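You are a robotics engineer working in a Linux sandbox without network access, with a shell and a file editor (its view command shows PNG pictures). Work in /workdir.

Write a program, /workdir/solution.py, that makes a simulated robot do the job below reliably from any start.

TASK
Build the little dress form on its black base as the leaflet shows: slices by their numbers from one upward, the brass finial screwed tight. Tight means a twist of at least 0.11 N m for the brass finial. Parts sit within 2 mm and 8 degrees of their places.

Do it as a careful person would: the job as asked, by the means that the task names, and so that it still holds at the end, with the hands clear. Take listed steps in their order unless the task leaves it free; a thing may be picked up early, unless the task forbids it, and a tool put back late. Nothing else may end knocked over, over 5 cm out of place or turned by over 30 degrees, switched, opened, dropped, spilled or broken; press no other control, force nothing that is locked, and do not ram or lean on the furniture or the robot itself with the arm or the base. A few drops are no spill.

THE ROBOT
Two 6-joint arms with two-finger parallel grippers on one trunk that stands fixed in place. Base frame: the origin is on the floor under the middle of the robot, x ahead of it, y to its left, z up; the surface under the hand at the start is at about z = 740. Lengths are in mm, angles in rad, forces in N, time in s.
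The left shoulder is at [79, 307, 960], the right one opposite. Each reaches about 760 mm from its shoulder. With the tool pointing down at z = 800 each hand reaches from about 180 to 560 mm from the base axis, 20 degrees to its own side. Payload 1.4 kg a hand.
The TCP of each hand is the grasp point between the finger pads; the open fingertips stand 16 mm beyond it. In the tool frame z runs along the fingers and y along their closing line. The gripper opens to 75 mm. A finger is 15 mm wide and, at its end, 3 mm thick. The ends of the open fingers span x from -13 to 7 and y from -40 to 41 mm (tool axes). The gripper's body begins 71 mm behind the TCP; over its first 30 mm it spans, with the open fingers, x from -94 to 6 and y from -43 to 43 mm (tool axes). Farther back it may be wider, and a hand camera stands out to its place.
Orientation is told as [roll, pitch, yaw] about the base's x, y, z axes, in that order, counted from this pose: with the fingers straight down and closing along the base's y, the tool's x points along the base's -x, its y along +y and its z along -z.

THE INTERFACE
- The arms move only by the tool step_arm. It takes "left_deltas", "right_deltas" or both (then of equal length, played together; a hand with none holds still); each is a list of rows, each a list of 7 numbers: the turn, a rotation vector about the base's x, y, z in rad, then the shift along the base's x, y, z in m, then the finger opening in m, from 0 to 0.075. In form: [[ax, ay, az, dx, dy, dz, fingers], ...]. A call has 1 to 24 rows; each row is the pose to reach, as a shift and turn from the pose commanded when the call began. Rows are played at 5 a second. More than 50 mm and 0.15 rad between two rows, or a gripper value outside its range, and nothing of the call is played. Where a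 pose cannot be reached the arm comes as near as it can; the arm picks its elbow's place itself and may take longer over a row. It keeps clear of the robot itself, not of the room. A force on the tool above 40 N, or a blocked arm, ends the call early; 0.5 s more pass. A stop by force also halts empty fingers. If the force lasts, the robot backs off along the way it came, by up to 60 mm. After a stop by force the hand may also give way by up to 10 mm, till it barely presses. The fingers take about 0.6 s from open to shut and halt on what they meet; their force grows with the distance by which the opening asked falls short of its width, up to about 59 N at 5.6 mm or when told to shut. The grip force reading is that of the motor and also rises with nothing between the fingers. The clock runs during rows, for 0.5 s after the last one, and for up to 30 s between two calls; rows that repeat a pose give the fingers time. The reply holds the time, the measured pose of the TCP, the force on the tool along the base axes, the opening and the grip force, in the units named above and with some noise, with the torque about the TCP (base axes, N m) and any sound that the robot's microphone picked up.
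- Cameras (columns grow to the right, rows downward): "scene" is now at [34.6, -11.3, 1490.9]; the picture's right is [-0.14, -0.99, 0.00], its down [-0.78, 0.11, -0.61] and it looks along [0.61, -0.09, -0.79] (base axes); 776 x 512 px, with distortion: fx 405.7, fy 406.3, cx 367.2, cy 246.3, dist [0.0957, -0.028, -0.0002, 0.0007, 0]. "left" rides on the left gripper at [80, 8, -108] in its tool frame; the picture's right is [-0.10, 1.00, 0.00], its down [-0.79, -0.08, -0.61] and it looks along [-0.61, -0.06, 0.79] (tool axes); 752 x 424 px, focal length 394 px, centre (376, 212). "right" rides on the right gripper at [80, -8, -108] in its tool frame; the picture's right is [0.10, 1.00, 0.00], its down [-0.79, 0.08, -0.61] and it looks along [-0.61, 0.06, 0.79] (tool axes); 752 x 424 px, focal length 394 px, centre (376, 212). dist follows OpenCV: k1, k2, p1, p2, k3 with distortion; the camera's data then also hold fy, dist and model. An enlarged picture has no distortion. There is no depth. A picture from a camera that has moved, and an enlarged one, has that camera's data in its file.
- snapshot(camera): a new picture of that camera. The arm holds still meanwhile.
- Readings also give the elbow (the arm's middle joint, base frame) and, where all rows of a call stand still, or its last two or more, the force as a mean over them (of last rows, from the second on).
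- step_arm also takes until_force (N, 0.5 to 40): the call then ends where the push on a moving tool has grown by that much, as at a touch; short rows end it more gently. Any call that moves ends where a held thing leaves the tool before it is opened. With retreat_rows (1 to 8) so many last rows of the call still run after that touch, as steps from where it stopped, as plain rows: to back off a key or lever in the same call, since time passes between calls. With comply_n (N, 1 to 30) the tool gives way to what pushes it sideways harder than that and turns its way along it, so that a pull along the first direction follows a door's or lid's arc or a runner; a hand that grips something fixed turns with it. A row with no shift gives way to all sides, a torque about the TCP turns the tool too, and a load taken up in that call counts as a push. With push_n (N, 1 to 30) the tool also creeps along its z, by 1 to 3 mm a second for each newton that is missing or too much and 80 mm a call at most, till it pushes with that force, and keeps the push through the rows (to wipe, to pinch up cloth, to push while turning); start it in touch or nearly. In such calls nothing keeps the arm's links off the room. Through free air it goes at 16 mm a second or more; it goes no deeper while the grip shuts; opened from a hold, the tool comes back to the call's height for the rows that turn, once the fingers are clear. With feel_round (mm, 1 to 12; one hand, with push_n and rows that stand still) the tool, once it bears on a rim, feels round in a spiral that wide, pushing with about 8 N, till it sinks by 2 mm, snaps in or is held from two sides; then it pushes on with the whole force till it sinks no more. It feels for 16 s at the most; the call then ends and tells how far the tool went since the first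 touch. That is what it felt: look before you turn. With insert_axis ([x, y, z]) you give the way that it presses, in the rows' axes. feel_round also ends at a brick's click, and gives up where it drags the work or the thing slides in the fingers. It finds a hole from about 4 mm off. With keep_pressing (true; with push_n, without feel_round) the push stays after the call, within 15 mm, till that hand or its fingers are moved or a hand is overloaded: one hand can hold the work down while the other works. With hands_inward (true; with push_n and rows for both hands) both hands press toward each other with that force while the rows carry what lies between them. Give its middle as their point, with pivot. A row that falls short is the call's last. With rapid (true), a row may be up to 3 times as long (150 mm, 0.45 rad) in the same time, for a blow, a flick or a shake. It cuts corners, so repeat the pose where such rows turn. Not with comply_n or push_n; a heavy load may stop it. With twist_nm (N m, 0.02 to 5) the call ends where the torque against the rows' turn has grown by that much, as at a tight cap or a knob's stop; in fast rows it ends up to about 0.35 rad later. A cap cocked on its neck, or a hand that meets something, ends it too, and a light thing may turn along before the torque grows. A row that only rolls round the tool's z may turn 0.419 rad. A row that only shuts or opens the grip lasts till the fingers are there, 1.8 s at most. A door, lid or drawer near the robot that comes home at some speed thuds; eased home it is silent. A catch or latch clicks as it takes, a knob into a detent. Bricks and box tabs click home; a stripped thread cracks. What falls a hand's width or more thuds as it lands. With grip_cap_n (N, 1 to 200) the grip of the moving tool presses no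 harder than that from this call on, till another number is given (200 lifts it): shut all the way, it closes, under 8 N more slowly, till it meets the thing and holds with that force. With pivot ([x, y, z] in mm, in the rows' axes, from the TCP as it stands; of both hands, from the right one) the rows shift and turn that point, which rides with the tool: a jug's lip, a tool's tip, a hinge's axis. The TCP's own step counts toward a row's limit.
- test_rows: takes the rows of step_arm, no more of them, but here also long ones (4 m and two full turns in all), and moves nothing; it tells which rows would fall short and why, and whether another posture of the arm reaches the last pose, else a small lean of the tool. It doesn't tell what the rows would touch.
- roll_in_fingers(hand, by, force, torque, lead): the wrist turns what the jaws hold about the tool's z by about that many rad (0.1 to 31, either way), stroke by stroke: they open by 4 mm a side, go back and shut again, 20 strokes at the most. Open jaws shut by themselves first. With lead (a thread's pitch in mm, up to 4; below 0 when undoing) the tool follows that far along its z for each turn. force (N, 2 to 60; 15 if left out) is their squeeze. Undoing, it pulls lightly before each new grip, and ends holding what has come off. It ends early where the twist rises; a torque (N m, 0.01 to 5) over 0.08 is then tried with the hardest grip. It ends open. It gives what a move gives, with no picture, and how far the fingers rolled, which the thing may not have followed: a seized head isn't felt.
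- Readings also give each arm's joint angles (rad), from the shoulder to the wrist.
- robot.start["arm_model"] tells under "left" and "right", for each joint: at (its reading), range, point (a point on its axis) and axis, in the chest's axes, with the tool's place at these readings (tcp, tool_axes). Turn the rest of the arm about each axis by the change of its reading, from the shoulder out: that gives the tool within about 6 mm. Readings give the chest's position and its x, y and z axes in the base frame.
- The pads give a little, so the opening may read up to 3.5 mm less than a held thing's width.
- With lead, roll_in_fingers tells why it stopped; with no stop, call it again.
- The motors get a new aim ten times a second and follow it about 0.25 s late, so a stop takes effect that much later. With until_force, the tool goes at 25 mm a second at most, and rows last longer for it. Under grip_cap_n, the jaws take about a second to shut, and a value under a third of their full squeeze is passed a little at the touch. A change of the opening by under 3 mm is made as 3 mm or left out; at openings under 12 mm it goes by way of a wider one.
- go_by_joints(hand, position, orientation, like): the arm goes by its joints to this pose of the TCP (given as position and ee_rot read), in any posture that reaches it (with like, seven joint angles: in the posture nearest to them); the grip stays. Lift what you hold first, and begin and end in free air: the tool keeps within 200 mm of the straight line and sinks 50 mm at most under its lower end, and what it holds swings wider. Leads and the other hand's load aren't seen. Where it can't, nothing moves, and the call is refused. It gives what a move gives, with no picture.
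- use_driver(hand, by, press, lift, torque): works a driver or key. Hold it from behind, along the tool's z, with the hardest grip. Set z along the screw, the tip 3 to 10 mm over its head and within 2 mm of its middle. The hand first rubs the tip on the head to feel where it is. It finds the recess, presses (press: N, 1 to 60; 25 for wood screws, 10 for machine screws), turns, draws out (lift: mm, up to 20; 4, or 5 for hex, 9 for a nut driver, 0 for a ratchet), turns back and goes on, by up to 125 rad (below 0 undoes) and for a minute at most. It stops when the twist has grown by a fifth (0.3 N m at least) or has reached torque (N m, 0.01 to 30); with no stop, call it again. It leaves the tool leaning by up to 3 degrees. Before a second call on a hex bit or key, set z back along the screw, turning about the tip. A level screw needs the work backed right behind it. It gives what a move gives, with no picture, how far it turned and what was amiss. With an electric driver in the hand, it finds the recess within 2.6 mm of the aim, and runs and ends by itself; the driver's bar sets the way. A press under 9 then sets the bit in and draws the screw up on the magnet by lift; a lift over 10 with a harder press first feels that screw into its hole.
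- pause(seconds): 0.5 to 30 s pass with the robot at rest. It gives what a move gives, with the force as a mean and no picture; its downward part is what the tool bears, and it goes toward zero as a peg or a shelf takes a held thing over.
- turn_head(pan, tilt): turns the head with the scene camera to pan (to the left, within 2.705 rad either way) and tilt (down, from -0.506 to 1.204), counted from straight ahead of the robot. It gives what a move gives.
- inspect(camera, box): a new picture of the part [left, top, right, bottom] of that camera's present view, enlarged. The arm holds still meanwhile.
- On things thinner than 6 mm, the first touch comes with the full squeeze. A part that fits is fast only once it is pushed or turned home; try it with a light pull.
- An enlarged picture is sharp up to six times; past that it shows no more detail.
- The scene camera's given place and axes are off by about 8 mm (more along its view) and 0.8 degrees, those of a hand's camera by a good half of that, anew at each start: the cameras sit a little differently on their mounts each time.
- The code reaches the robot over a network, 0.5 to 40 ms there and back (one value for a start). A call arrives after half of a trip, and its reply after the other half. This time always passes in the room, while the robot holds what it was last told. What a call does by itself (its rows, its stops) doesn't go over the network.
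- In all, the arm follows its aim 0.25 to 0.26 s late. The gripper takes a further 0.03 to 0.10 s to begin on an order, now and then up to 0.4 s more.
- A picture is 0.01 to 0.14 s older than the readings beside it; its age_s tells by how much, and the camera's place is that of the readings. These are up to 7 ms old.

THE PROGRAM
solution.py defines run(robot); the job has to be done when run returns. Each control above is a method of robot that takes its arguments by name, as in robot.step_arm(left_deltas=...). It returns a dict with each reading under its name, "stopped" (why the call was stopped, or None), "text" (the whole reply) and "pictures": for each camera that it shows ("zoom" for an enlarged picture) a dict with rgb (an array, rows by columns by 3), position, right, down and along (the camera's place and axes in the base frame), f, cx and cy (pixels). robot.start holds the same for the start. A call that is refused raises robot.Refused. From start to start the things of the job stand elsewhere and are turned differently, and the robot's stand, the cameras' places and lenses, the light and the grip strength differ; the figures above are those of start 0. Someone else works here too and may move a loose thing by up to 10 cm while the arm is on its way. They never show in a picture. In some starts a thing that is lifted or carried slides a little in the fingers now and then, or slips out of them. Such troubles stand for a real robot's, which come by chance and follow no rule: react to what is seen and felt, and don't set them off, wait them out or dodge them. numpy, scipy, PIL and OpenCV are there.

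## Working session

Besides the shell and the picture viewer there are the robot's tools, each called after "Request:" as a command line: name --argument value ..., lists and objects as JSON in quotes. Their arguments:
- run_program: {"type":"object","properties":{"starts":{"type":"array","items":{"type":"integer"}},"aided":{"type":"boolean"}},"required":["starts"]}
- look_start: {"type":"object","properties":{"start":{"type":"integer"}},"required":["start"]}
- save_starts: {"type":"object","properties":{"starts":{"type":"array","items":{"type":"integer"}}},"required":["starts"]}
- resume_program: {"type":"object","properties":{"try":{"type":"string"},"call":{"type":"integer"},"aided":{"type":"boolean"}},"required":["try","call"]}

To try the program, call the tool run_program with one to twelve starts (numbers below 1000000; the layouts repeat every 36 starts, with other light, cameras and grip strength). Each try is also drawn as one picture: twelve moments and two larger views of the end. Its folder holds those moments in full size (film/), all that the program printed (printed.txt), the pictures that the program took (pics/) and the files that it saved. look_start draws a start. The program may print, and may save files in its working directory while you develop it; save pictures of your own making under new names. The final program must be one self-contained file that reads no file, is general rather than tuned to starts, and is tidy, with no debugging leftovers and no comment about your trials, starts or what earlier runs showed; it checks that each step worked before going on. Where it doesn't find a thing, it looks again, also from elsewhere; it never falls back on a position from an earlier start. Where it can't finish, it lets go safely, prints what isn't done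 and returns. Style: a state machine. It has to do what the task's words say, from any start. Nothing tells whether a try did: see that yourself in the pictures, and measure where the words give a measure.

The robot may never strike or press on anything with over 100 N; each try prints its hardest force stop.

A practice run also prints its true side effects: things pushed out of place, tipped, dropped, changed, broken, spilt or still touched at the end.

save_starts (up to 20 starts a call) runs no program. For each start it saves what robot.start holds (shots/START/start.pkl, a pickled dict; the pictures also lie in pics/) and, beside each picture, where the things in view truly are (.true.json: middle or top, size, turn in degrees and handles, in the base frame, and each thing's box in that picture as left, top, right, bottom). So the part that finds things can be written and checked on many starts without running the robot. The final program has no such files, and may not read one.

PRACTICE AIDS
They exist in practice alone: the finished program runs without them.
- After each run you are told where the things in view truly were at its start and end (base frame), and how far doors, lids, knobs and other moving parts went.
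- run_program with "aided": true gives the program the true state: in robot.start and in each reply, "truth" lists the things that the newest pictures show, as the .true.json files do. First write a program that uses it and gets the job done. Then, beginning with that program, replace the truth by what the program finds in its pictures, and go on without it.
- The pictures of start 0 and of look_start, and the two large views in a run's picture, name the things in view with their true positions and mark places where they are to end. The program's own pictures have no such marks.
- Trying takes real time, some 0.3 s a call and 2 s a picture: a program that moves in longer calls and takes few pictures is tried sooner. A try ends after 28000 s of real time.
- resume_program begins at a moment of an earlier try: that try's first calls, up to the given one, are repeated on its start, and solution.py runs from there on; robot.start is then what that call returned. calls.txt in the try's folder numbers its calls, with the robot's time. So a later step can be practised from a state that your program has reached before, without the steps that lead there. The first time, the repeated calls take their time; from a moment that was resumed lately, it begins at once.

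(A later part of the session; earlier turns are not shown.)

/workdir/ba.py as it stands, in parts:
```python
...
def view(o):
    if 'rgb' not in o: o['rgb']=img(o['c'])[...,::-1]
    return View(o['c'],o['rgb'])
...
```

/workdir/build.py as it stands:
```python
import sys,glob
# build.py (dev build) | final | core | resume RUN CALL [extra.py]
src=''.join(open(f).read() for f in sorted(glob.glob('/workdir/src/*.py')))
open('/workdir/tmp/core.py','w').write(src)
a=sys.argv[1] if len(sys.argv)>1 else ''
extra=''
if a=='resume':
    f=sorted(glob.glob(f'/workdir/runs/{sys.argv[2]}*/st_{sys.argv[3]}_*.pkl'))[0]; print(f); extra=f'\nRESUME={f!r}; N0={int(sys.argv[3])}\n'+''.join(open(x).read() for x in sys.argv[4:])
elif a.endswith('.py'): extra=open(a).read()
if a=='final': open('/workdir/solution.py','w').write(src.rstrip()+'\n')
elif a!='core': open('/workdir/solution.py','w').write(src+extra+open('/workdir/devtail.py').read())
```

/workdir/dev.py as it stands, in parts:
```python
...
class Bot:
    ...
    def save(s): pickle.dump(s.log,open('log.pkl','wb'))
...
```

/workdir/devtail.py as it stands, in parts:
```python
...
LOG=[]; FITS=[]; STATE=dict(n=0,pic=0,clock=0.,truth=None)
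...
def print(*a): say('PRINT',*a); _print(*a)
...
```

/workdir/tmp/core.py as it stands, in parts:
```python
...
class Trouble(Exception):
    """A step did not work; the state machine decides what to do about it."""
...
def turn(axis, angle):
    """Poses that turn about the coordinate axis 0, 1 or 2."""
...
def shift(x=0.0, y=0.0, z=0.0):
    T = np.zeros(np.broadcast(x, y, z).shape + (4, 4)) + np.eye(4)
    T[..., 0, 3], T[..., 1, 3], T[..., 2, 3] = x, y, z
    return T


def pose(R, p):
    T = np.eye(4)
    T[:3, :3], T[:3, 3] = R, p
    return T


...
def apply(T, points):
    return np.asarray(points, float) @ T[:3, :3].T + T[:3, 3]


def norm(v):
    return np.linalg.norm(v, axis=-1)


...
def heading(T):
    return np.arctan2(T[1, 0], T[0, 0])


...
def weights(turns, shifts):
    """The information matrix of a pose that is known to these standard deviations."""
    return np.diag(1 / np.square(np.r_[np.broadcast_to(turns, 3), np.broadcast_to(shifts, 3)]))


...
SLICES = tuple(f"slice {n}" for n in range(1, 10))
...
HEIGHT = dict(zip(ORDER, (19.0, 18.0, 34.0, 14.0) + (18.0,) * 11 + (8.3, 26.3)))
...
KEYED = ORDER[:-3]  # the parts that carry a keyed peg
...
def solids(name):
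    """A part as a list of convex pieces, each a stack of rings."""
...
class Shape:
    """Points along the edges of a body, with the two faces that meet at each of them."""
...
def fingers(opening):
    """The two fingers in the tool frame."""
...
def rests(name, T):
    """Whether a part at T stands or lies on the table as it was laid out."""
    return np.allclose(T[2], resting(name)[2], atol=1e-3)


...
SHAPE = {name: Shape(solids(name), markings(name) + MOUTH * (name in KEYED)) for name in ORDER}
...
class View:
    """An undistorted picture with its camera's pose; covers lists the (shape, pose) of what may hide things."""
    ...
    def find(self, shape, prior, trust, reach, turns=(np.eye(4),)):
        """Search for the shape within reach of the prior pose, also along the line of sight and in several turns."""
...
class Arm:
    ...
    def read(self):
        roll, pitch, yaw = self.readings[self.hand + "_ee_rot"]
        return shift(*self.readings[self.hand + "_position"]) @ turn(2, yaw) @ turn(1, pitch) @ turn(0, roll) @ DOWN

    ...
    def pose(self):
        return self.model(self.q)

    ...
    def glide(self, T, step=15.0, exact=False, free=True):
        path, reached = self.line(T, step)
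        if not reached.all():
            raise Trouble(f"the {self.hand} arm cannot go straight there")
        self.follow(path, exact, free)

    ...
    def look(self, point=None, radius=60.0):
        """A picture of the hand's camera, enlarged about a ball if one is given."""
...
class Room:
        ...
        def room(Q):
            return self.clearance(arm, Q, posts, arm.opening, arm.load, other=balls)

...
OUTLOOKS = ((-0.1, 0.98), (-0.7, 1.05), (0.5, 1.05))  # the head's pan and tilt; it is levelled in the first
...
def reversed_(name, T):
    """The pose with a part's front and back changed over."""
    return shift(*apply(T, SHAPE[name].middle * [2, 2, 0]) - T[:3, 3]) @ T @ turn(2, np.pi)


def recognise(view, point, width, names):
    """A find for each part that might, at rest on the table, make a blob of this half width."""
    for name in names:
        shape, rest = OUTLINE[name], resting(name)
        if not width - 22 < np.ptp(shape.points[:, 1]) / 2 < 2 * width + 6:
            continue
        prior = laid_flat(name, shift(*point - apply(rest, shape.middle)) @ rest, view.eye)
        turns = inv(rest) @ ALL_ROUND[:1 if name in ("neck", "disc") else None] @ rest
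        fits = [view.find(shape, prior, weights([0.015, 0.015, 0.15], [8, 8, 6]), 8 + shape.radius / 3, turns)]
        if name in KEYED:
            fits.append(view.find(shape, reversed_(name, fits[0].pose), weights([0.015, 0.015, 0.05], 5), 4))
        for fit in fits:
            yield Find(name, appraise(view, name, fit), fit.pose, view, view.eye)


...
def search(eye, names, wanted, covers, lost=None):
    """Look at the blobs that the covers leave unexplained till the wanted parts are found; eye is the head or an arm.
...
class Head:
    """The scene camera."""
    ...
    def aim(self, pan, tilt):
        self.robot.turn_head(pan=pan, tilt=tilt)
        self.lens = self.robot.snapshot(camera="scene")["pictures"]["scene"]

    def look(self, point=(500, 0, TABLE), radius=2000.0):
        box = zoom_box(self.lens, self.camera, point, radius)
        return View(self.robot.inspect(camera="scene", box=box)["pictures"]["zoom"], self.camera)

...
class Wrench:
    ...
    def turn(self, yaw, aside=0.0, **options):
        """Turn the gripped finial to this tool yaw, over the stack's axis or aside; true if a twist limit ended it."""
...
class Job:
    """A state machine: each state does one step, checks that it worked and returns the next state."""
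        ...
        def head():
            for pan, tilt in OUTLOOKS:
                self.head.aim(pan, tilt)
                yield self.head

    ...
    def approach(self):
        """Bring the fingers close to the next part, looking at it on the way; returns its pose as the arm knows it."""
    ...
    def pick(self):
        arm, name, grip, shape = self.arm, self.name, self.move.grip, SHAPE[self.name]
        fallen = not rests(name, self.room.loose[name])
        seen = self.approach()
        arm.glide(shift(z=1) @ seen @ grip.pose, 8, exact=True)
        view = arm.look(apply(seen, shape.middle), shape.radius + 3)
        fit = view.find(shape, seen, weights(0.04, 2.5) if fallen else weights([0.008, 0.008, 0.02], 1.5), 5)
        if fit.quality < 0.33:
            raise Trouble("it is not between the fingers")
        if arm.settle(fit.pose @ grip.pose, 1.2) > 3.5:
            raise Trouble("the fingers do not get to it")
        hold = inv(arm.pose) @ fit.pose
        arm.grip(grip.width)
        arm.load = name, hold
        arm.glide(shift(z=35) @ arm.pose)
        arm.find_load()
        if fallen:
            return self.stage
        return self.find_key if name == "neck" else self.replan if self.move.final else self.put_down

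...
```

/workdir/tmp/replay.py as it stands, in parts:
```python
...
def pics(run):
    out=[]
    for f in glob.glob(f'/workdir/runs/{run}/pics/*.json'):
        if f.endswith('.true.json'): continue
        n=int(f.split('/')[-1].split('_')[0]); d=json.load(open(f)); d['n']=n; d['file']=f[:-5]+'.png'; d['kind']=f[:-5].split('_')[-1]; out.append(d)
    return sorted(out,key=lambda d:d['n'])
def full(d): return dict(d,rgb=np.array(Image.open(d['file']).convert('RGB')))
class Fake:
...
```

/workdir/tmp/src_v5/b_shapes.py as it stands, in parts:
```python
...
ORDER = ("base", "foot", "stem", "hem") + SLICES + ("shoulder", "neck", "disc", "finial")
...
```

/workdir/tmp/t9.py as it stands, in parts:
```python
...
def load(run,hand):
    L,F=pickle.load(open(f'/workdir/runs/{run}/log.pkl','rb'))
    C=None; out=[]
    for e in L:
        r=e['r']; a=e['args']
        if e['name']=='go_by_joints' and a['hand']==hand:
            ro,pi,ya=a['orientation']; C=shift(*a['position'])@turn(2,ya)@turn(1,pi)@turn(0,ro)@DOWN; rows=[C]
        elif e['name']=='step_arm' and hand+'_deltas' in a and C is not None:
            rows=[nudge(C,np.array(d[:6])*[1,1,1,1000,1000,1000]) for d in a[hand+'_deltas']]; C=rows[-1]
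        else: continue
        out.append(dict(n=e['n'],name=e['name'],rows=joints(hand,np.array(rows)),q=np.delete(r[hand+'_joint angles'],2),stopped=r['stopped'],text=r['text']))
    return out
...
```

```bash
cd /workdir; cat src/f_gauge.py; ls runs/056_start102/pics | grep png | head -70 | tr '\n' ' '
```

```text
# ---------------------------------------------------------------- measuring a held part against the stack

ALIGNING = np.array([18, 18, 15, 1, 1, 0.35])  # how much each error counts when a part is lined up with its peg


class Gauge:
    """Tracks the held part against the top of the stack, with the holder's camera and, from the side, the watcher's."""

    def __init__(self, arm, watcher, shape, top, side_top, twist):
        self.arm, self.watcher, self.shape = arm, watcher, shape
        self.top, self.side_top = top, side_top  # the seat as each of the two arms knows it
        self.twist, self.spread, self.below = twist, np.eye(3) * 1.5 ** 2, None

    @property
    def goal(self):
        return self.top @ self.twist

    @property
    def error(self):
        """The nudge that takes the seat to the held part."""
        return gap(self.arm.held, self.goal)

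    def fuse(self, place, scatter):
        surprise = place - self.top[:3, 3]
        excess = max(1.0, surprise @ inv(self.spread + scatter) @ surprise / 16)
        gain = self.spread @ inv(self.spread + scatter * excess)
        self.top = shift(*gain @ surprise) @ self.top
        self.spread = self.spread - gain @ self.spread

    def measure(self, apart=True):
        """The error, measured anew; the stack's height is only taken while the part is apart from it."""
        arm, part = self.arm, SHAPE[self.arm.load[0]]
        self.spread = self.spread + np.eye(3) * 0.8 ** 2
        middle, radius = (arm.held[:3, 3] + self.top[:3, 3]) / 2, max(part.radius + 4, 34)
        view = arm.look(middle, radius)
        arm.follow_load(view)
        if apart:
            fit = view.find(self.shape, self.top, weights([0.008, 0.008, 0.02], 1.5), 3)
            self.fuse(fit.pose[:3, 3], view.scatter(fit))
        side = self.watcher.look(middle, radius)
        across = shift(*self.side_top[:3, 3] - self.top[:3, 3])
        side.covers += [(shape, across @ T) for shape, T in view.covers]
        if apart:
            self.below = side.find(self.shape, self.side_top, weights([0.008, 0.008, 0.02], 1.0), 3)
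        below = self.below
        side.covers.append((self.shape, below.pose))
        above = side.find(part, shift(*below.pose[:3, 3] - self.top[:3, 3]) @ arm.held, weights(0.015, 2.0), 5)
        self.fuse(arm.held[:3, 3] - above.pose[:3, 3] + below.pose[:3, 3], side.scatter(above) + side.scatter(below))
        return self.error

    def hover(self, height, aside=(0, 0)):
        self.arm.glide(shift(*aside, height) @ self.goal @ inv(self.arm.load[1]), 10, True)

    def align(self, height, aside, floor=-np.inf):
        """Bring the held part to this height over its seat and this far aside; false if it is found below the floor."""
        target = np.r_[0, 0, 0, aside, height]
        self.hover(height + 1, aside)
        for tried in range(6):
            error = self.measure()
            if error[5] < floor or norm((error - target) * ALIGNING) < 0.75 + 0.08 * tried:
                break
            self.arm.settle(shift(*target[3:]) @ self.goal, 0.64, self.arm.load[1], ALIGNING, 5)
        return error[5] >= floor

    def sink(self, height, aside=(0, 0)):
        """Lower the held part towards this height; returns the height that it gets to."""
        self.arm.glide(shift(*np.r_[aside, height] - self.error[3:]) @ self.arm.pose, 3, True, False)
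        return self.measure(apart=False)[5]

    def released(self, name):
        """What each camera that sees the released part makes of it: the nudge from its seat to it."""
        shape = SHAPE[name]
        for arm, top in ((self.arm, self.top), (self.watcher, self.below.pose if self.below else self.side_top)):
            goal = top @ self.twist
            fit = arm.look(apply(goal, shape.middle), shape.radius + 14).find(shape, goal, weights(0.04, [2, 2, 4]), 12)
            if fit.quality > 0.35:
                yield gap(fit.pose, goal)


000_left.png 000_right.png 000_scene.png 004_scene.png 005_zoom.png 006_zoom.png 007_zoom.png 008_zoom.png 009_zoom.png 010_zoom.png 012_zoom.png 013_zoom.png 014_zoom.png 016_zoom.png 017_zoom.png 018_zoom.png 020_zoom.png 021_zoom.png 022_zoom.png 024_zoom.png 025_zoom.png 026_zoom.png 028_zoom.png 029_zoom.png 033_zoom.png 034_zoom.png 037_zoom.png 040_zoom.png 046_zoom.png 047_zoom.png 050_zoom.png 052_zoom.png 059_zoom.png 061_zoom.png 064_zoom.png 068_zoom.png 074_zoom.png 075_zoom.png 076_zoom.png 078_zoom.png 079_zoom.png 082_zoom.png 083_zoom.png 090_zoom.png 091_zoom.png 096_zoom.png 097_zoom.png 1000_zoom.png 1001_zoom.png 1005_zoom.png 1006_zoom.png 1008_zoom.png 1009_zoom.png 100_zoom.png 1011_zoom.png 1012_zoom.png 1015_zoom.png 1016_zoom.png 1019_zoom.png 101_zoom.png 1020_zoom.png 1022_zoom.png 1023_zoom.png 1026_zoom.png 1027_zoom.png 1030_zoom.png 1031_zoom.png 1033_zoom.png 1034_zoom.png 1037_zoom.png 
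```

View /workdir/runs/056_start102/film.png

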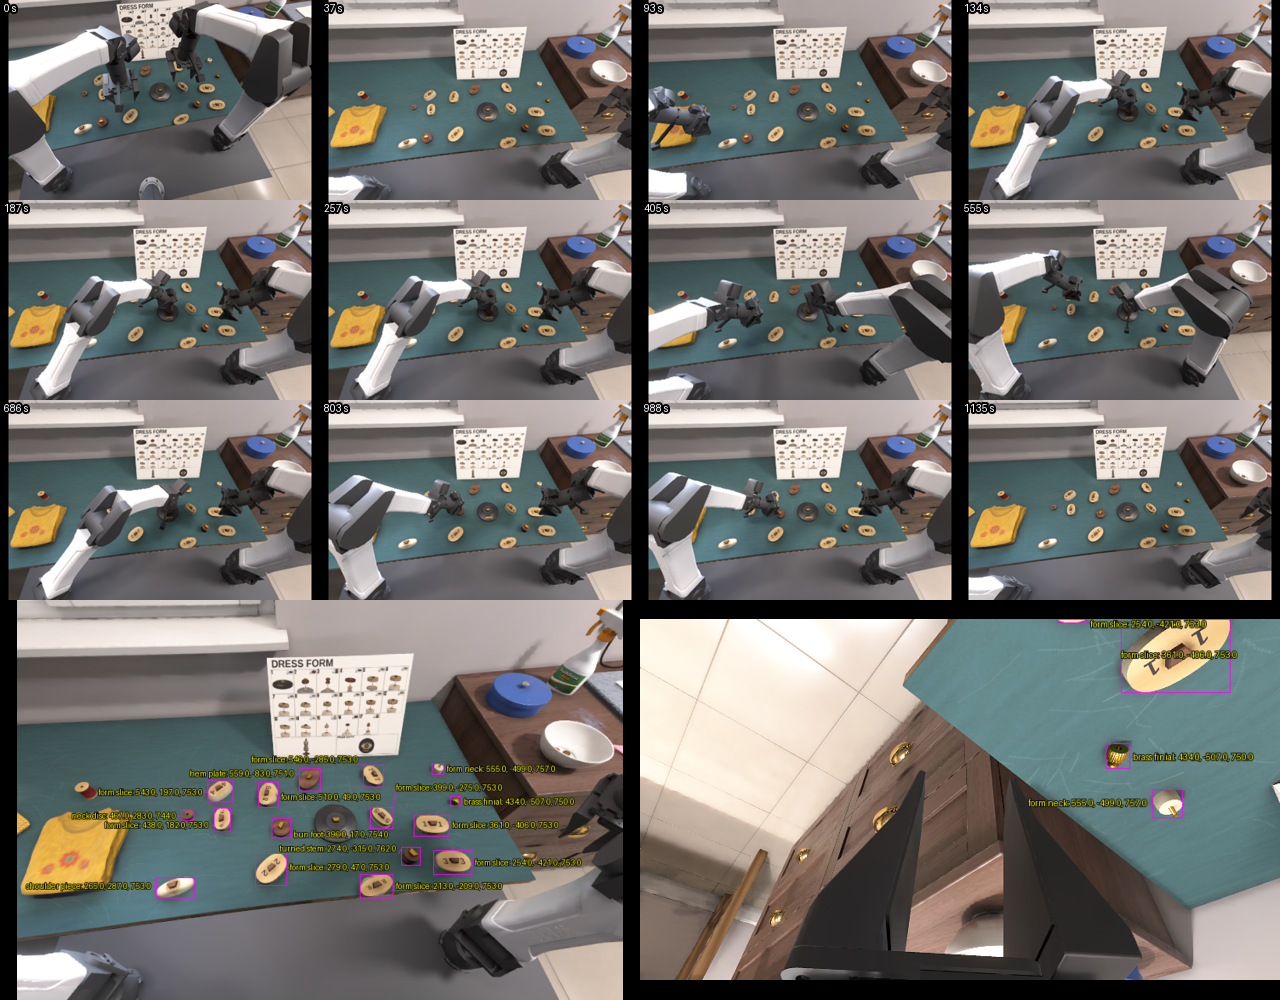

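```bash
cd /workdir; python3 - <<'EOF'
from PIL import Image
fs=['037','047','064','075','078','079','090','091','096']
ims=[Image.open(f'runs/056_start102/pics/{f}_zoom.png').convert('RGB').resize((420,237)) for f in fs]
W=Image.new('RGB',(1260,711))
for i,m in enumerate(ims): W.paste(m,(i%3*420,i//3*237))
W.save('tmp/m.png')
EOF
cat > tmp/r102.py <<'EOF'
exec(open('/workdir/tmp/replay.py').read().split("if __name__")[0])
for run in sys.argv[1:]:
    R=Fake(pics(run)); head=Head(R); head.aim(*OUTLOOKS[0])
    finds=search(head,ORDER,ORDER,[])
    print(run,[(f.name,round(f.score,2),round(np.degrees(heading(f.pose))),f.pose[:2,3].round()) for f in finds if f.name in('base','foot')],len(finds))
EOF
python3 tmp/r102.py 056_start102 2>&1 | tail -5; sed -n 1,185p src/b_shapes.py | grep -n -i "base" 
```

```text
056_start102 [('base', np.float64(0.76), -90, array([ 400., -138.])), ('foot', np.float64(0.76), -89, array([276., 198.]))] 17
4:ORDER = ("base", "foot", "stem", "hem") + SLICES + ("shoulder", "neck", "disc", "finial")
29:    "base": [[(61.5, 0.0), (61.95, 7.6), (59.0, 9.0), (28.0, 18.6)]],
84:    return {"base": [(label, UP), (circle(28.0, 18.9), UP)], "disc": [(circle(3.35, 8.26), UP)],
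```

View /workdir/tmp/m.png

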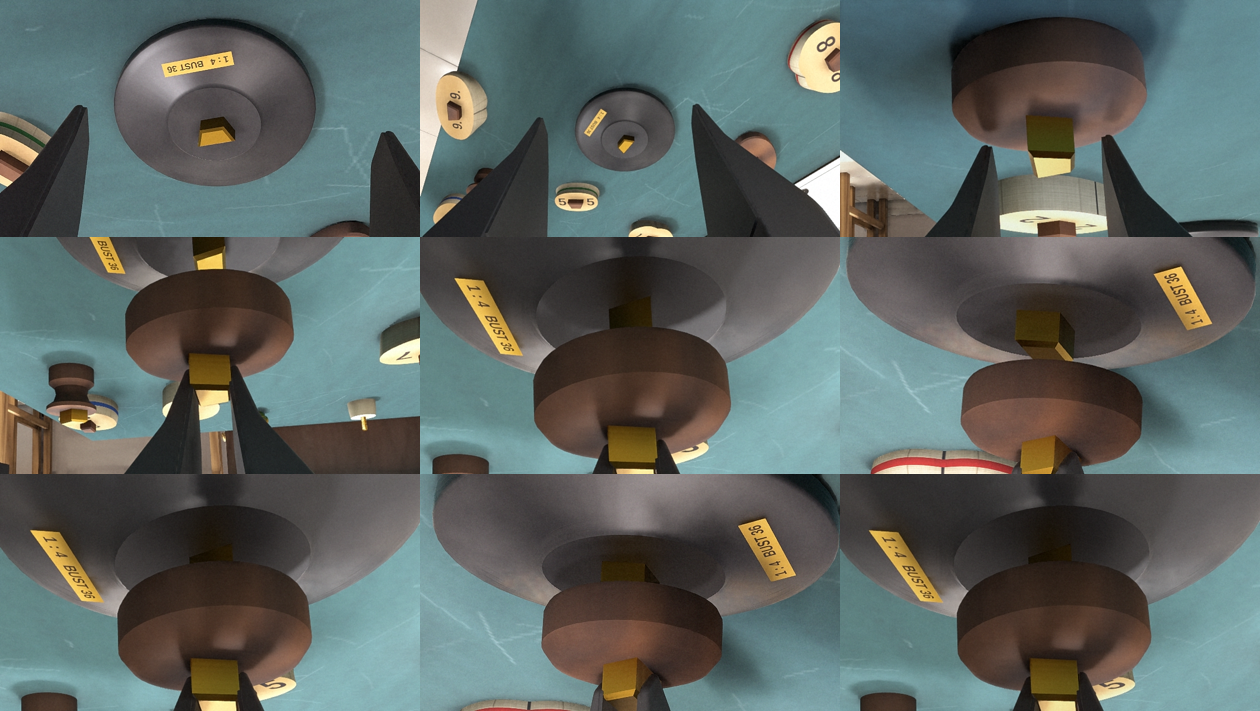

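```bash
cd /workdir; cat src/c_view.py; sed -n 1,26p src/b_shapes.py; sed -n 56,185p src/b_shapes.py; ls -d runs/*/log.pkl | wc -l
```

```text
# ---------------------------------------------------------------- finding shapes in a picture

FOUND = 0.4  # the least quality of a fit that is believed
FAINT = 0.28  # the same for things that stay where they are and show few edges


@dataclass
class Fit:
    pose: np.ndarray
    quality: float  # the share of the expected outline that the picture shows
    information: np.ndarray
    length: float  # of the expected outline


class View:
    """An undistorted picture with its camera's pose; covers lists the (shape, pose) of what may hide things."""

    def __init__(self, picture, camera, covers=()):
        self.rgb, self.camera, self.covers = picture["rgb"], camera, list(covers)
        self.f, self.centre = picture["f"], np.array([picture["cx"], picture["cy"]]) - 0.5
        self.size = np.array(self.rgb.shape[1::-1])
        self.layers, self.fields = {}, {}

    @property
    def eye(self):
        return self.camera[:3, 3]

    def project(self, points):
        local = (np.asarray(points, float) - self.eye) @ self.camera[:3, :3]
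        return local[..., :2] / np.maximum(local[..., 2:], 1) * self.f + self.centre

    def ray(self, pixels):
        slope = (np.asarray(pixels, float) - self.centre) / self.f
        return np.concatenate([slope, np.ones(slope.shape[:-1] + (1,))], -1) @ self.camera[:3, :3].T

    def scale(self, T):
        """Pixels for each mm at this pose."""
        return self.f / max(20.0, (T[:3, 3] - self.eye) @ self.camera[:3, 2])

    def inside(self, pixels, border=4):
        return ((pixels > border) & (pixels < self.size - 1 - border)).all(-1)

    @staticmethod
    def sample(image, pixels):
        pixels = pixels.astype(np.float32)
        return cv2.remap(image, pixels[..., 0], pixels[..., 1], cv2.INTER_LINEAR, borderMode=cv2.BORDER_REPLICATE)

    def tint(self, one, other):
        """The logarithm of the ratio of two colour channels, which shadows hardly change."""
        rgb = cv2.GaussianBlur(self.rgb.astype(np.float32), (0, 0), min(self.f / 1500 + 0.3, 1.2)) + 4
        return np.log(rgb[..., one] / rgb[..., other])

    def brass(self):
        """How much of each pixel shows brass, with its white highlights filled in."""
        mask = np.clip((self.tint(1, 2) - 0.45) / 0.25, 0, 1)
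        solid = ndimage.binary_fill_holes(cv2.morphologyEx(mask, cv2.MORPH_CLOSE, np.ones((5, 5))) > 0.5)
        return np.maximum(mask, ndimage.binary_erosion(solid, border_value=1))

    def tones(self, knurled=False):
        """The picture as edges are sought in it; for a knurled part the brass is painted over in one colour."""
        if knurled not in self.layers:
            rgb = self.rgb.astype(np.float32)
            if knurled:
                rgb += self.brass()[..., None] * (np.float32([255, 200, 0]) - rgb)
            self.layers[knurled] = cv2.GaussianBlur(np.sqrt(rgb + 6) * 16, (0, 0), 1.0)
        return self.layers[knurled]

    def outline(self, shape, T):
        """The edge points in sight: their places, pixels, normals in the picture and lengths."""
        index = shape.seen(apply(inv(T), self.eye))
        points = apply(T, shape.points[index])
        pixels = self.project(points)
        along = (self.project(points + 0.1 * shape.tangent[index] @ T[:3, :3].T) - pixels) * 10
        free = self.inside(pixels)
        for cover, at in self.covers:
            if cover is not shape:
                back = inv(at)
                for faces in cover.bodies:
                    free[free] = ~hidden(apply(back, points[free]), apply(back, self.eye), faces, cover.skin)
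        length = norm(along) / self.scale(T) * shape.length[index]
        return points[free], pixels[free], (unit(along)[:, ::-1] * [1, -1])[free], length[free]

    def field(self, step, knurled):
        """The direction of edges, as doubled angles, on a grid of step pixels."""
        if (step, knurled) not in self.fields:
            small = cv2.resize(self.tones(knurled), None, fx=1 / step, fy=1 / step, interpolation=cv2.INTER_AREA)
            gx, gy = cv2.Sobel(small, -1, 1, 0) / 8, cv2.Sobel(small, -1, 0, 1) / 8
            doubled = np.stack([(gx * gx - gy * gy).sum(2), 2 * (gx * gy).sum(2)], -1)
            self.fields[step, knurled] = cv2.GaussianBlur(doubled / (norm(doubled)[..., None] + 30), (0, 0), 0.9)
        return self.fields[step, knurled]

    def slide(self, shape, T, reach, grain=0.8):
        """The best shift of a shape across the picture within reach: its score and the shifted pose."""
        scale = self.scale(T)
        step = max(1, round(scale * grain))
        field, span = self.field(step, shape.knurled), int(reach * scale / step) + 1
        _, pixels, normal, length = self.outline(shape, T)
        if len(pixels) < 10:
            return -1.0, T
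        cells = np.minimum(np.round((pixels + 0.5) / step - 0.5).astype(int), np.array(field.shape[1::-1]) - 1)
        low, high = cells.min(0), cells.max(0) + 1
        pattern = np.zeros((high[1] - low[1], high[0] - low[0], 2), np.float32)
        doubled = np.c_[normal[:, 0] ** 2 - normal[:, 1] ** 2, 2 * normal[:, 0] * normal[:, 1]]
        np.add.at(pattern, (cells[:, 1] - low[1], cells[:, 0] - low[0]), doubled * length[:, None])
        area = np.pad(field, ((span, span), (span, span), (0, 0)))[low[1]:high[1] + 2 * span, low[0]:high[0] + 2 * span]
        _, score, _, at = cv2.minMaxLoc(cv2.matchTemplate(area, pattern, cv2.TM_CCORR))
        return score / length.sum(), shift(*self.camera[:3, :2] @ ((np.array(at) - span) * step / scale)) @ T

    def edges(self, shape, T, reach):
        """For each outline point: how a nudge moves it, its distance to the picture's edge, its weight and length."""
        points, pixels, normal, length = self.outline(shape, T)
        if len(points) < 10:
            return None
        scale = self.scale(T)
        width = max(reach * scale, 1.5)
        offsets = np.arange(-int(1.5 * width) - 3, int(1.5 * width) + 4)
        across = pixels[:, None] + normal[:, None] * offsets[:, None]
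        along = normal[:, None, ::-1] * [1, -1] * min(2.0, 0.4 * scale)
        profile = sum(self.sample(self.tones(shape.knurled), across + along * k) for k in (-1, 0, 1)) / 3
        slope = norm(profile[:, 2:] - profile[:, :-2]) / 2
        a, b, c, offsets = slope[:, :-2], slope[:, 1:-1], slope[:, 2:], offsets[2:-2]
        score = np.where((b >= a) & (b > c), b / (b + 8) * np.exp(-0.5 * (offsets / width) ** 2), 0)
        best = np.arange(len(score)), score.argmax(1)
        a, b, c = a[best], b[best], c[best]
        distance = (offsets[best[1]] + np.clip(0.5 * (a - c) / np.minimum(a - 2 * b + c, -1e-6), -0.5, 0.5)) / scale
        local = (points - self.eye) @ self.camera[:3, :3]
        rate = np.c_[normal, -(normal * local[:, :2]).sum(1) / local[:, 2]] * (self.f / local[:, 2:] / scale)
        rate = rate @ self.camera[:3, :3].T
        weight = length * (score[best] > 0) * b * b / (b * b + 16)
        return np.c_[np.cross(points - T[:3, 3], rate), rate], distance, weight, length

    def fit(self, shape, T, prior, trust, reaches=(2, 1.2, 0.8, 0.5, 0.35, 0.35)):
        """Pull the shape from pose T onto the picture's edges; trust is the information in the prior pose."""
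        finest = 0.5 / self.scale(T)
        for reach in reaches:
            edges = self.edges(shape, T, reach)
            if edges is None:
                return Fit(T, 0.0, np.zeros((6, 6)), 0.0)
            rate, distance, weight, length = edges
            spread, pull, x = max(0.4 * reach, finest), trust @ gap(prior, T), np.zeros(6)
            for _ in range(4):
                weighted = rate.T * (weight / (1 + ((distance - rate @ x) / spread) ** 2) ** 2 / spread ** 2 / 8)
                x = np.linalg.solve(weighted @ rate + trust, weighted @ distance + pull)
            T = nudge(T, x)
        met = abs(distance - rate @ x) < max(0.3, 1.5 * finest)
        return Fit(T, float((weight * met).sum() / length.sum()), weighted @ rate, float(length.sum()))

    def scatter(self, fit):
        """The covariance of a fit's place; sizes tell little about distance, so it is wide along the line of sight."""
        ray = fit.pose[:3, 3] - self.eye
        own = inv(fit.information / 4 + weights(0.015, 50))[3:, 3:]
        return own + np.outer(ray, ray) * 0.015 ** 2 + np.eye(3) * (0.05 / max(fit.quality, 0.01) ** 2) ** 2

    def find(self, shape, prior, trust, reach, turns=(np.eye(4),)):
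        """Search for the shape within reach of the prior pose, also along the line of sight and in several turns."""
        sight = unit(prior[:3, 3] - self.eye)
        spread = np.sqrt(sight @ inv(trust)[3:, 3:] @ sight)
        step = 0.035 * norm(prior[:3, 3] - self.eye)
        count = int(min(2 * spread, reach) / step + 0.5)
        starts = [self.slide(shape, shift(*sight * step * k) @ prior @ turned, reach)
                  for k in range(-count, count + 1) for turned in turns]
        starts = [T for _, T in sorted(starts, key=lambda start: -start[0])[:3]]
        fits = [self.fit(shape, T, prior if len(turns) == 1 else pose(T[:3, :3], prior[:3, 3]), trust) for T in starts]
        if reach < 10:
            fits.append(self.fit(shape, prior, prior, trust, (1, 0.7, 0.5, 0.35, 0.35)))
        return max(fits, key=lambda fit: fit.quality)


# ---------------------------------------------------------------- shapes of the parts and the fingers

SLICES = tuple(f"slice {n}" for n in range(1, 10))
ORDER = ("base", "foot", "stem", "hem") + SLICES + ("shoulder", "neck", "disc", "finial")
HEIGHT = dict(zip(ORDER, (19.0, 18.0, 34.0, 14.0) + (18.0,) * 11 + (8.3, 26.3)))
SEAT = dict(zip(ORDER, np.cumsum([0.0] + [HEIGHT[name] for name in ORDER[:-1]])))
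PEG_HEIGHT = dict(zip(ORDER, (11.0, 10.0, 10.0) + (9.0,) * 11 + (16.0, 7.7, 0.0)))  # what stands above a part's top
KEYED = ORDER[:-3]  # the parts that carry a keyed peg
BODY = SLICES + ("shoulder",)  # the parts with a seam down their front
ROUND = ORDER[-2:]  # the parts that fit at any turn
LYING = shift(z=10.9) @ turn(1, np.pi / 2) @ shift(z=-9.0)  # the finial on its side, knob towards +x
BANDS = {"slice 3": 8.0, "slice 5": 9.6, "slice 8": 5.7}

# Sections of the torso, from the bottom of slice 1 to the top of slice 9: half length, back, front, bust.
TORSO = np.array([
    [43.05, 27.90, 26.12, 0.00], [43.54, 29.45, 26.61, 0.00], [43.28, 30.46, 26.61, 0.00],
    [40.45, 28.32, 25.80, 0.00], [33.38, 21.71, 22.42, 0.00], [31.82, 19.96, 21.43, 0.00],
    [34.93, 21.57, 23.30, 0.13], [37.92, 22.79, 27.16, 4.65], [39.83, 24.08, 25.58, 3.04],
    [43.39, 21.48, 18.82, 0.11]])
BULGE = np.array([
    [0.10, 0.00, 0.00, 0.00], [-0.03, -0.05, 0.00, 0.00], [0.10, -0.10, 0.28, 0.00],
    [0.52, 0.51, 0.34, 0.00], [-0.75, 0.03, -0.04, 0.00], [-0.25, 0.00, 0.00, 0.00],
    [-0.03, 0.12, -0.22, -0.07], [-0.05, -0.09, 0.14, 0.23], [0.77, 0.71, 0.41, -0.63]])
SHOULDER = np.array([
    [3.0, 43.06, 20.47, 17.79], [7.5, 41.59, 18.90, 15.86], [13.0, 31.33, 16.93, 14.72], [18.0, 16.94, 15.10, 14.08]])
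HEM = ((0, 1.5), (0.2, 0.75), (0.75, 0.2), (1.5, 0), (12, 0), (13, 0.27), (13.73, 1), (14, 2))  # height, inset
def section(name, z):
    n, t = SLICES.index(name), z / HEIGHT[name]
    return oval(z, *(TORSO[n] * (1 - t) + TORSO[n + 1] * t + BULGE[n] * 4 * t * (1 - t)))


def solids(name):
    """A part as a list of convex pieces, each a stack of rings."""
    top, rise = HEIGHT[name], PEG_HEIGHT[name]
    if name in SLICES:
        pieces = [[section(name, z) for z in np.linspace(0, top, 4)]]
    elif name == "shoulder":
        pieces = [[oval(0, *TORSO[9])] + [oval(*row) for row in SHOULDER]]
    elif name == "hem":
        pieces = [[oval(z, 45 - inset, 29 - inset, 29 - inset, power=2) for z, inset in HEM]]
    else:
        pieces = [[circle(piece[0][0], z) * [r / piece[0][0], r / piece[0][0], 1] for r, z in piece]
                  for piece in TURNED[name]]
    if name in KEYED:
        pieces.append([trapezoid(top), trapezoid(top + rise - 1.58), trapezoid(top + rise, 1.27)])
    return [np.array(piece) for piece in pieces]


def markings(name):
    """Rings that show on a part's surface, each with the way that it faces."""
    if name in BANDS:
        rings = [section(name, BANDS[name] + edge) for edge in (-1.6, 1.6)]
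        return [(ring, unit(np.cross(np.roll(ring, -1, 0) - ring, UP))) for ring in rings]
    label = np.array([[-20.0, -38.5, 16.0], [-20.0, -46.3, 13.5], [20.0, -46.3, 13.5], [20.0, -38.5, 16.0]])
    return {"base": [(label, UP), (circle(28.0, 18.9), UP)], "disc": [(circle(3.35, 8.26), UP)],
            "finial": [(circle(3.25, 0.0), -UP)]}.get(name, [])


def planes(points):
    return np.unique(ConvexHull(points).equations.round(3), axis=0)


def hidden(points, eye, faces, skin):
    """Which points the convex body with these faces, shrunk by skin, hides from the eye."""
    depth = -(points @ faces[:, :3].T + faces[:, 3] + skin)
    rate = (eye - points) @ faces[:, :3].T
    t = depth / np.where(abs(rate) < 1e-9, 1e-9, rate)
    return np.maximum(np.where(rate < 0, t, 0).max(1), 0) < np.where(rate >= 0, t, 1).min(1)


class Shape:
    """Points along the edges of a body, with the two faces that meet at each of them."""

    def __init__(self, pieces, marks=(), bodies=None, skin=0.4, spacing=1.5, knurled=False):
        self.skin, self.knurled, edges = skin, knurled, []
        for rings in pieces:
            after, up = np.roll(rings, -1, 1), np.broadcast_to(UP, rings[:1].shape)
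            walls = unit(np.cross(after[1:] - rings[:-1], rings[1:] - after[:-1]))
            faces = np.concatenate([-up, walls, up])
            edges += [(rings, after, faces[:-1], faces[1:]), (rings[:-1], rings[1:], np.roll(walls, 1, 1), walls)]
        for ring, normal in marks:
            edges.append((ring, np.roll(ring, -1, 0)) + (np.broadcast_to(normal, ring.shape),) * 2)
        start, end, one, other = (np.concatenate([edge[i].reshape(-1, 3) for edge in edges]) for i in range(4))
        counts = np.maximum(1, np.round(norm(end - start) / spacing)).astype(int)
        edge = np.repeat(np.arange(len(counts)), counts)
        t = (np.concatenate([np.arange(n) for n in counts]) + 0.5) / counts[edge]
        self.points = start[edge] + (end - start)[edge] * t[:, None]
        self.tangent, self.length = unit(end - start)[edge], (norm(end - start) / counts)[edge]
        self.one, self.other = one[edge], other[edge]
        marked = edge >= len(start) - sum(len(ring) for ring, _ in marks)
        self.sharp = ((one * other).sum(1) < (-1 if knurled else 0.85))[edge] | marked
        self.usable, self.pieces = np.ones(len(edge), bool), [rings.reshape(-1, 3) for rings in pieces]
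        self.bodies = [planes(rings[:, ::max(1, rings.shape[1] // 20)].reshape(-1, 3)) for rings in bodies or pieces]
        self.middle = (self.points.min(0) + self.points.max(0)) / 2
        self.radius = norm(self.points - self.middle).max()

    def seen(self, eye):
        """Indices of the points on outlines and creases that the eye sees; a knurled body shows only its outline."""
        ray = eye - self.points
        a, b = (ray * self.one).sum(1), (ray * self.other).sum(1)
        index = np.nonzero(self.usable & ((a * b < 0) | (self.sharp & (a > 0) & (b > 0))))[0]
        for faces in self.bodies:
            for viewer in (eye, -100 * eye)[:1 + self.knurled]:
                index = index[~hidden(self.points[index], viewer, faces, 0.4 if viewer is eye else 0.2)]
        return index


def fingers(opening):
    """The two fingers in the tool frame."""
    sections = ((-45, -58.6, 7.0, 21.0, 2.65), (-11.5, -28.9, 6.8, 7.1, 0.6), (16, -6.4, 6.0, 2.85, 0.0))
    one = np.array([[[x0, inner, z], [x1, inner, z], [x1, outer, z], [x0, min(outer, inner + 3), z]]
                    for z, x0, x1, outer, inner in sections]) + [0, opening / 2, 0]
    pair = [one, one[:, ::-1] * [1, -1, 1]]
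    shape = Shape(pair, bodies=[finger[i:i + 2] for finger in pair for i in (0, 1)], skin=-0.8)
    shape.usable = (abs(shape.tangent[:, 2]) > 0.01) | (shape.points[:, 2] > 15)
    return shape


def stack(count):
    """The upper end of the first count parts put together, with its origin where the next part is to sit."""
    pieces, bodies, marks = [], [], []
    for index in range(max(count - 3, 0), count):
        name, down = ORDER[index], UP * (SEAT[ORDER[count]] - SEAT[ORDER[index]])
        own = [piece - down for piece in solids(name)[:-1 if name in KEYED and index < count - 1 else None]]
        bodies += own
        marks += [(ring - down, normal) for ring, normal in markings(name)]
        if pieces and ORDER[index - 1] in SLICES:
            own[0] = np.concatenate([pieces.pop(), own[0][1:]])
        pieces += own
    return Shape(pieces, marks, bodies)


def resting(name):
    """A part's pose on the table when it is not turned."""
    return shift(z=TABLE) @ (LYING if name == "finial" else np.eye(4))


def rests(name, T):
    """Whether a part at T stands or lies on the table as it was laid out."""
    return np.allclose(T[2], resting(name)[2], atol=1e-3)


def grounded(name, T):
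    """A part turned as in T, with its middle over the origin and its lowest point on the table."""
    x, y, _ = apply(T, SHAPE[name].middle)
    return shift(-x, -y, TABLE - apply(T, SHAPE[name].points)[:, 2].min()) @ T


MOUTH = [(trapezoid(0.0, -0.3), -UP)]  # of the socket in a part's underside
SHAPE = {name: Shape(solids(name), markings(name) + MOUTH * (name in KEYED)) for name in ORDER}
OUTLINE = {**SHAPE, "finial": Shape(solids("finial"), knurled=True)}  # the shapes by which parts are searched for
TOP = stack(len(ORDER) - 1)  # what the finial is screwed onto
WAIST = Shape(solids("slice 5")[:1], markings("slice 5"))  # its wall alone, for its rims don't show in the stack
WAIST.usable = abs(WAIST.points[:, 2] - HEIGHT["slice 5"] / 2) < HEIGHT["slice 5"] / 2 - 0.5
SOCKET = Shape(solids("neck")[:1], MOUTH, spacing=0.7)  # the neck from below

91
```

```bash
cd /workdir; cat > tmp/keyt.py <<'EOF'
exec(open('/workdir/tmp/replay.py').read().split("if __name__")[0])
import pickle,os
from multiprocessing import Pool
PEGS={name: Shape(solids(name)[-1:], spacing=0.7) for name in KEYED}
def lead(view,name,T):
    q=[view.find(PEGS[name], T@turn(2,a), weights(0.03,1.5), 5).quality for a in (0,np.pi)]
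    return q
def one(run):
    out=[]
    try: LOG,F=pickle.load(open(f'/workdir/runs/{run}/log.pkl','rb'))
    except Exception: return out
    P=[p for p in pics(run) if p['n']>0]
    if not F or abs(len(P)-max(f['pic'] for f in F))>3: return out
    done=set()
    for f in F:
        n=f['name']
        if n not in KEYED or n=='base' or f['pic'] in done or abs(f['pose'][2,3]-740)>6 or f['q']<0.4: continue
        d=norm(f['pose'][:3,3]+[0,0,HEIGHT[n]]-f['camera'][:3,3])
        if not 158<d<185 or any(c==n for c,_ in f['covers']): continue
        p=P[f['pic']-1]
        if abs(p['f']-f['f'])>0.5: continue
        done.add(f['pic']); v=View(full(p),f['camera'],[(fingers(f['width']),f['covers'][0][1])])
        a=lead(v,n,f['pose']); wrong=v.find(SHAPE[n],reversed_(n,f['pose']),weights(0.01,2),6); b=lead(v,n,wrong.pose)
        out.append((run,p['n'],n,round(d),round(f['q'],2),round(wrong.quality,2),*np.round(a+b,2)))
    return out
runs=[r.split('/')[-2] for r in sorted(glob.glob('/workdir/runs/0[345]*/log.pkl')) if r.split('/')[-2]>='038']
with Pool(4) as Q: R=sum(Q.map(one,runs,1),[])
print(len(R),len({r[0] for r in R}))
for grp in (('foot',),('stem',),('hem',),SLICES,('shoulder',)):
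    A=np.array([r[4:] for r in R if r[2] in grp],float)
    pc=lambda x:np.percentile(x,[0,3,25,50]).round(2).tolist()
    print(grp[0],len(A),'whole',pc(A[:,0]-A[:,1]),'right chart',pc(A[:,2]-A[:,3]),'wrong chart',pc(A[:,5]-A[:,4]))
for r in sorted(R,key=lambda r:r[6]-r[7])[:8]: print(*r)
EOF
python3 build.py core; time OMP_NUM_THREADS=1 OPENBLAS_NUM_THREADS=1 timeout 280 python3 tmp/keyt.py
```

```text
458 26
foot 38 whole [0.09, 0.1, 0.14, 0.16] right chart [0.25, 0.26, 0.35, 0.38] wrong chart [0.25, 0.26, 0.35, 0.38]
stem 34 whole [0.09, 0.09, 0.11, 0.12] right chart [0.28, 0.3, 0.38, 0.41] wrong chart [0.29, 0.31, 0.38, 0.41]
hem 38 whole [0.02, 0.03, 0.09, 0.15] right chart [0.37, 0.37, 0.4, 0.43] wrong chart [0.24, 0.37, 0.41, 0.42]
slice 1 293 whole [0.12, 0.17, 0.34, 0.4] right chart [0.22, 0.29, 0.36, 0.4] wrong chart [0.11, 0.2, 0.34, 0.39]
shoulder 55 whole [0.33, 0.35, 0.42, 0.45] right chart [0.35, 0.37, 0.42, 0.44] wrong chart [0.3, 0.32, 0.37, 0.41]
039_start0 432 slice 5 164 0.8 0.61 0.83 0.61 0.47 0.83
039_start2 56 foot 173 0.74 0.57 0.78 0.53 0.53 0.78
039_start4 63 foot 165 0.83 0.64 0.76 0.5 0.5 0.76
040_start2 588 slice 8 168 0.72 0.3 0.88 0.62 0.39 0.66
040_start9 282 slice 3 169 0.65 0.47 0.85 0.59 0.48 0.84
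044_start2 639 slice 9 167 0.83 0.35 0.83 0.57 0.57 0.82
040_start2 413 slice 5 170 0.68 0.51 0.83 0.56 0.56 0.83
039_start2 595 slice 7 163 0.85 0.22 0.82 0.54 0.34 0.54
real	0m30.578s
user	0m56.643s
sys	0m1.369s
```

```bash
cd /workdir; python3 - <<'EOF'
p='src/b_shapes.py'; s=open(p).read()
s=s.replace("""SOCKET = Shape(""","""PEG = {name: Shape(solids(name)[-1:], spacing=0.7) for name in KEYED}
SOCKET = Shape(""")
open(p,'w').write(s)
p='src/g_survey.py'; s=open(p).read()
s=s.replace('''def recognise(view, point, width, names):
''','''def key_reversed(view, name, T):
    """Whether a close view shows a part's peg the other way round than pose T has it."""
    same, other = (view.find(PEG[name], T @ R, weights(0.03, 1.5), 5).quality for R in turn(2, [0, np.pi]))
    return other > same + 0.05


def recognise(view, point, width, names):
''')
open(p,'w').write(s)
p='src/i_job.py'; s=open(p).read()
s=s.replace("""        fallen = not rests(name, self.room.loose[name])
        seen = self.approach()
        arm.glide(shift(z=1)""","""        charted = self.room.loose[name]
        fallen, seen = not rests(name, charted), self.approach()
        if name in KEYED and not fallen and key_reversed(arm.look(apply(seen, shape.middle), shape.radius + 6), name, seen):
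            self.room.loose[name] = reversed_(name, charted)
            raise Trouble("it lies the other way round")
        arm.glide(shift(z=1)""")
s=s.replace("""        if name in KEYED and not fallen and key_reversed(arm.look(apply(seen, shape.middle), shape.radius + 6), name, seen):
""","""        middle = apply(seen, shape.middle)
        if name in KEYED and not fallen and key_reversed(arm.look(middle, shape.radius + 6), name, seen):
""").replace("view = arm.look(apply(seen, shape.middle), shape.radius + 3)","view = arm.look(middle, shape.radius + 3)")
open(p,'w').write(s)
EOF
cat > exp/key.py <<'EOF'

_ch=Job.choose
def _choose(s):
    if s.room.built>=2: return None
    return _ch(s)
Job.choose=_choose
EOF
python3 build.py exp/key.py; awk 'length>120' tmp/core.py; grep -n "PEG\b" tmp/core.py; for s in 102 31 32 33; do ls -l --time-style=+%H:%M runs/056_start$s/pics/005_zoom.png runs/056_start$s/printed.txt runs/056_start$s/film.png | awk '{printf $6" "}'; echo; done; nproc
```

```text
352:PEG = {name: Shape(solids(name)[-1:], spacing=0.7) for name in KEYED}
1412:    same, other = (view.find(PEG[name], T @ R, weights(0.03, 1.5), 5).quality for R in turn(2, [0, np.pi]))
00:00 00:00 01:04 
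00:00 00:00 01:51 
00:00 00:00 01:41 
00:00 00:00 02:31 
2
```

Request:
run_program --starts '[102]' --aided true

```text
start 102: the program ran to its end; ended at 182 s after 116 calls; force stops 0; side effects: none; picture: runs/057_start102/film.png
truly, at the start (base frame, mm): bun foot middle [279.0, 193.0, 754.0], turned 91.0 degrees; turned stem middle [274.0, -315.0, 762.0], turned -150.0 degrees; hem plate middle [559.0, -83.0, 751.0], turned -38.0 degrees; form slice middle [361.0, -406.0, 753.0], turned -97.0 degrees; form slice middle [279.0, 47.0, 753.0], turned 129.0 degrees; form slice middle [254.0, -421.0, 753.0], turned -94.0 degrees; form slice middle [543.0, 197.0, 753.0], turned 131.0 degrees; form slice middle [399.0, -275.0, 753.0], turned 33.0 degrees; form slice middle [438.0, 182.0, 753.0], turned 1.0 degrees; form slice middle [546.0, -285.0, 753.0], turned -165.0 degrees; form slice middle [510.0, 49.0, 753.0], turned -14.0 degrees; form slice middle [213.0, -209.0, 753.0], turned 106.0 degrees; shoulder piece middle [265.0, 287.0, 753.0], turned -78.0 degrees; form neck middle [555.0, -499.0, 757.0], turned -28.0 degrees; neck disc middle [467.0, 283.0, 744.0], turned 115.0 degrees; brass finial middle [434.0, -507.0, 750.0], turned 44.0 degrees
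truly, at the end (base frame, mm): bun foot middle [395.0, -140.0, 773.0], turned -90.0 degrees; turned stem middle [274.0, -315.0, 762.0], turned -150.0 degrees; hem plate middle [559.0, -83.0, 751.0], turned -38.0 degrees; form slice middle [361.0, -406.0, 753.0], turned -97.0 degrees; form slice middle [279.0, 47.0, 753.0], turned 129.0 degrees; form slice middle [254.0, -421.0, 753.0], turned -94.0 degrees; form slice middle [543.0, 197.0, 753.0], turned 131.0 degrees; form slice middle [399.0, -275.0, 753.0], turned 33.0 degrees; form slice middle [438.0, 182.0, 753.0], turned 1.0 degrees; form slice middle [546.0, -285.0, 753.0], turned -165.0 degrees; form slice middle [510.0, 49.0, 753.0], turned -14.0 degrees; form slice middle [213.0, -209.0, 753.0], turned 106.0 degrees; shoulder piece middle [265.0, 287.0, 753.0], turned -78.0 degrees; form neck middle [555.0, -499.0, 757.0], turned -28.0 degrees; neck disc middle [467.0, 283.0, 744.0], turned 115.0 degrees; form base middle [395.0, -140.0, 755.0], turned -90.0 degrees
foot: it lies the other way round
```

```bash
cd /workdir; python3 build.py final; cp solution.py tmp/final_v7.py; grep -v "search\|find_fingers\|. base" runs/057_start102/dev.txt | cut -c1-140 | tail -32
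```

```text
0|0|0 -- begin
2|0|3 -- survey
24|21|4 -- calibrate
43|29|82 == pick foot left [ 0. 40.] True 1.2 tilt 0 [273. 195.]
46|30|91  sight 73 l foot [-0.1  0.5 -0.2] [-4.5 -3.4  1.3]
48|31|93  sight 65 l foot [ 0.2  0.2 -0.1] [-0.2 -1.3 -0.6]
49|32|93 PRINT foot: it lies the other way round
49|32|93 -- recover
53|32|105 == pick foot right [ 0. 34.] False 1.4 tilt 0 [273. 195.]
56|33|114  sight 74 r foot [ 0.6  0.2 -0. ] [3.9 3.  3.6]
58|34|115  sight 77 r foot [0.3 0.3 0.6] [-2.1  0.4 -0.5]
67|36|126  grip 10.7 12.0 0.71
69|37|127  inhand 73 73 [-0.1  0.  -0. ] [-0.1 -0.   0.1]
69|37|127 -- put_down foot right [ 0. 34.] False 1.4 tilt 0 [300. 170.]
71|38|130  inhand 76 76 [-0.1  0.  -0. ] [-0.1 -0.   0. ]
77|39|136 == pick foot right [70. 40.] True 0.0 tilt 0 [298. 171.]
79|40|141  sight 74 r foot [ 0.4  0.  -0.3] [ 1.9 -0.1  0.3]
81|41|142  sight 72 r foot [ 0.2  0.2 -0. ] [-1.5  1.3 -0.4]
89|43|151  grip 20.2 21.5 0.7
91|44|152  inhand 70 70 [-0.1  0.   0.4] [0.2 0.4 0.2]
91|44|152 -- carry foot right [69. 39.] True 0.0 tilt 0 [ 391. -139.]
96|45|171  sight 46 48 l stack [-0.4  0.2 -0.8] [-3.1 -0.4 -3.7]
97|46|171  inhand 71 71 [-0.  -0.1 -0. ] [ 0. -0. -0.]
98|47|171  sight 56 r stack [-0.6  0.   0.6] [ 0.2 -3.3 -0.4]
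101|49|173  measure 67 68 67 64 [-0.3  0.2 -0.2] [-2.1 -1.8 23.8] dv [ 0.6  0.7 -0.1]
104|51|175  measure 70 65 62 67 [-0.2  0.1 -0.1] [-2.3 -1.7 13.6] dv [ 0.8  0.5 -0.2]
107|53|176  measure 71 64 62 66 [ 0.1 -0.4 -0.1] [-0.1 -0.2 14.4] dv [ 0.7  0.6 -0.2]
110|55|178  measure 72 64 down [ 0.3 -0.2  6.4]
113|57|180  measure 71 63 down [-0.  -0.1  1. ]
116|58|182  released 69 [-0.2 -0.   0.3] [-1.   1.1  1.1] foot[ 395 -140  773] y-90 t0
116|58|182 real 209 cpu 48
```

```bash
cd /workdir; cmp solution.py tmp/final_v7.py; grep -c "say(\|_choose" solution.py
```

```text
0
```

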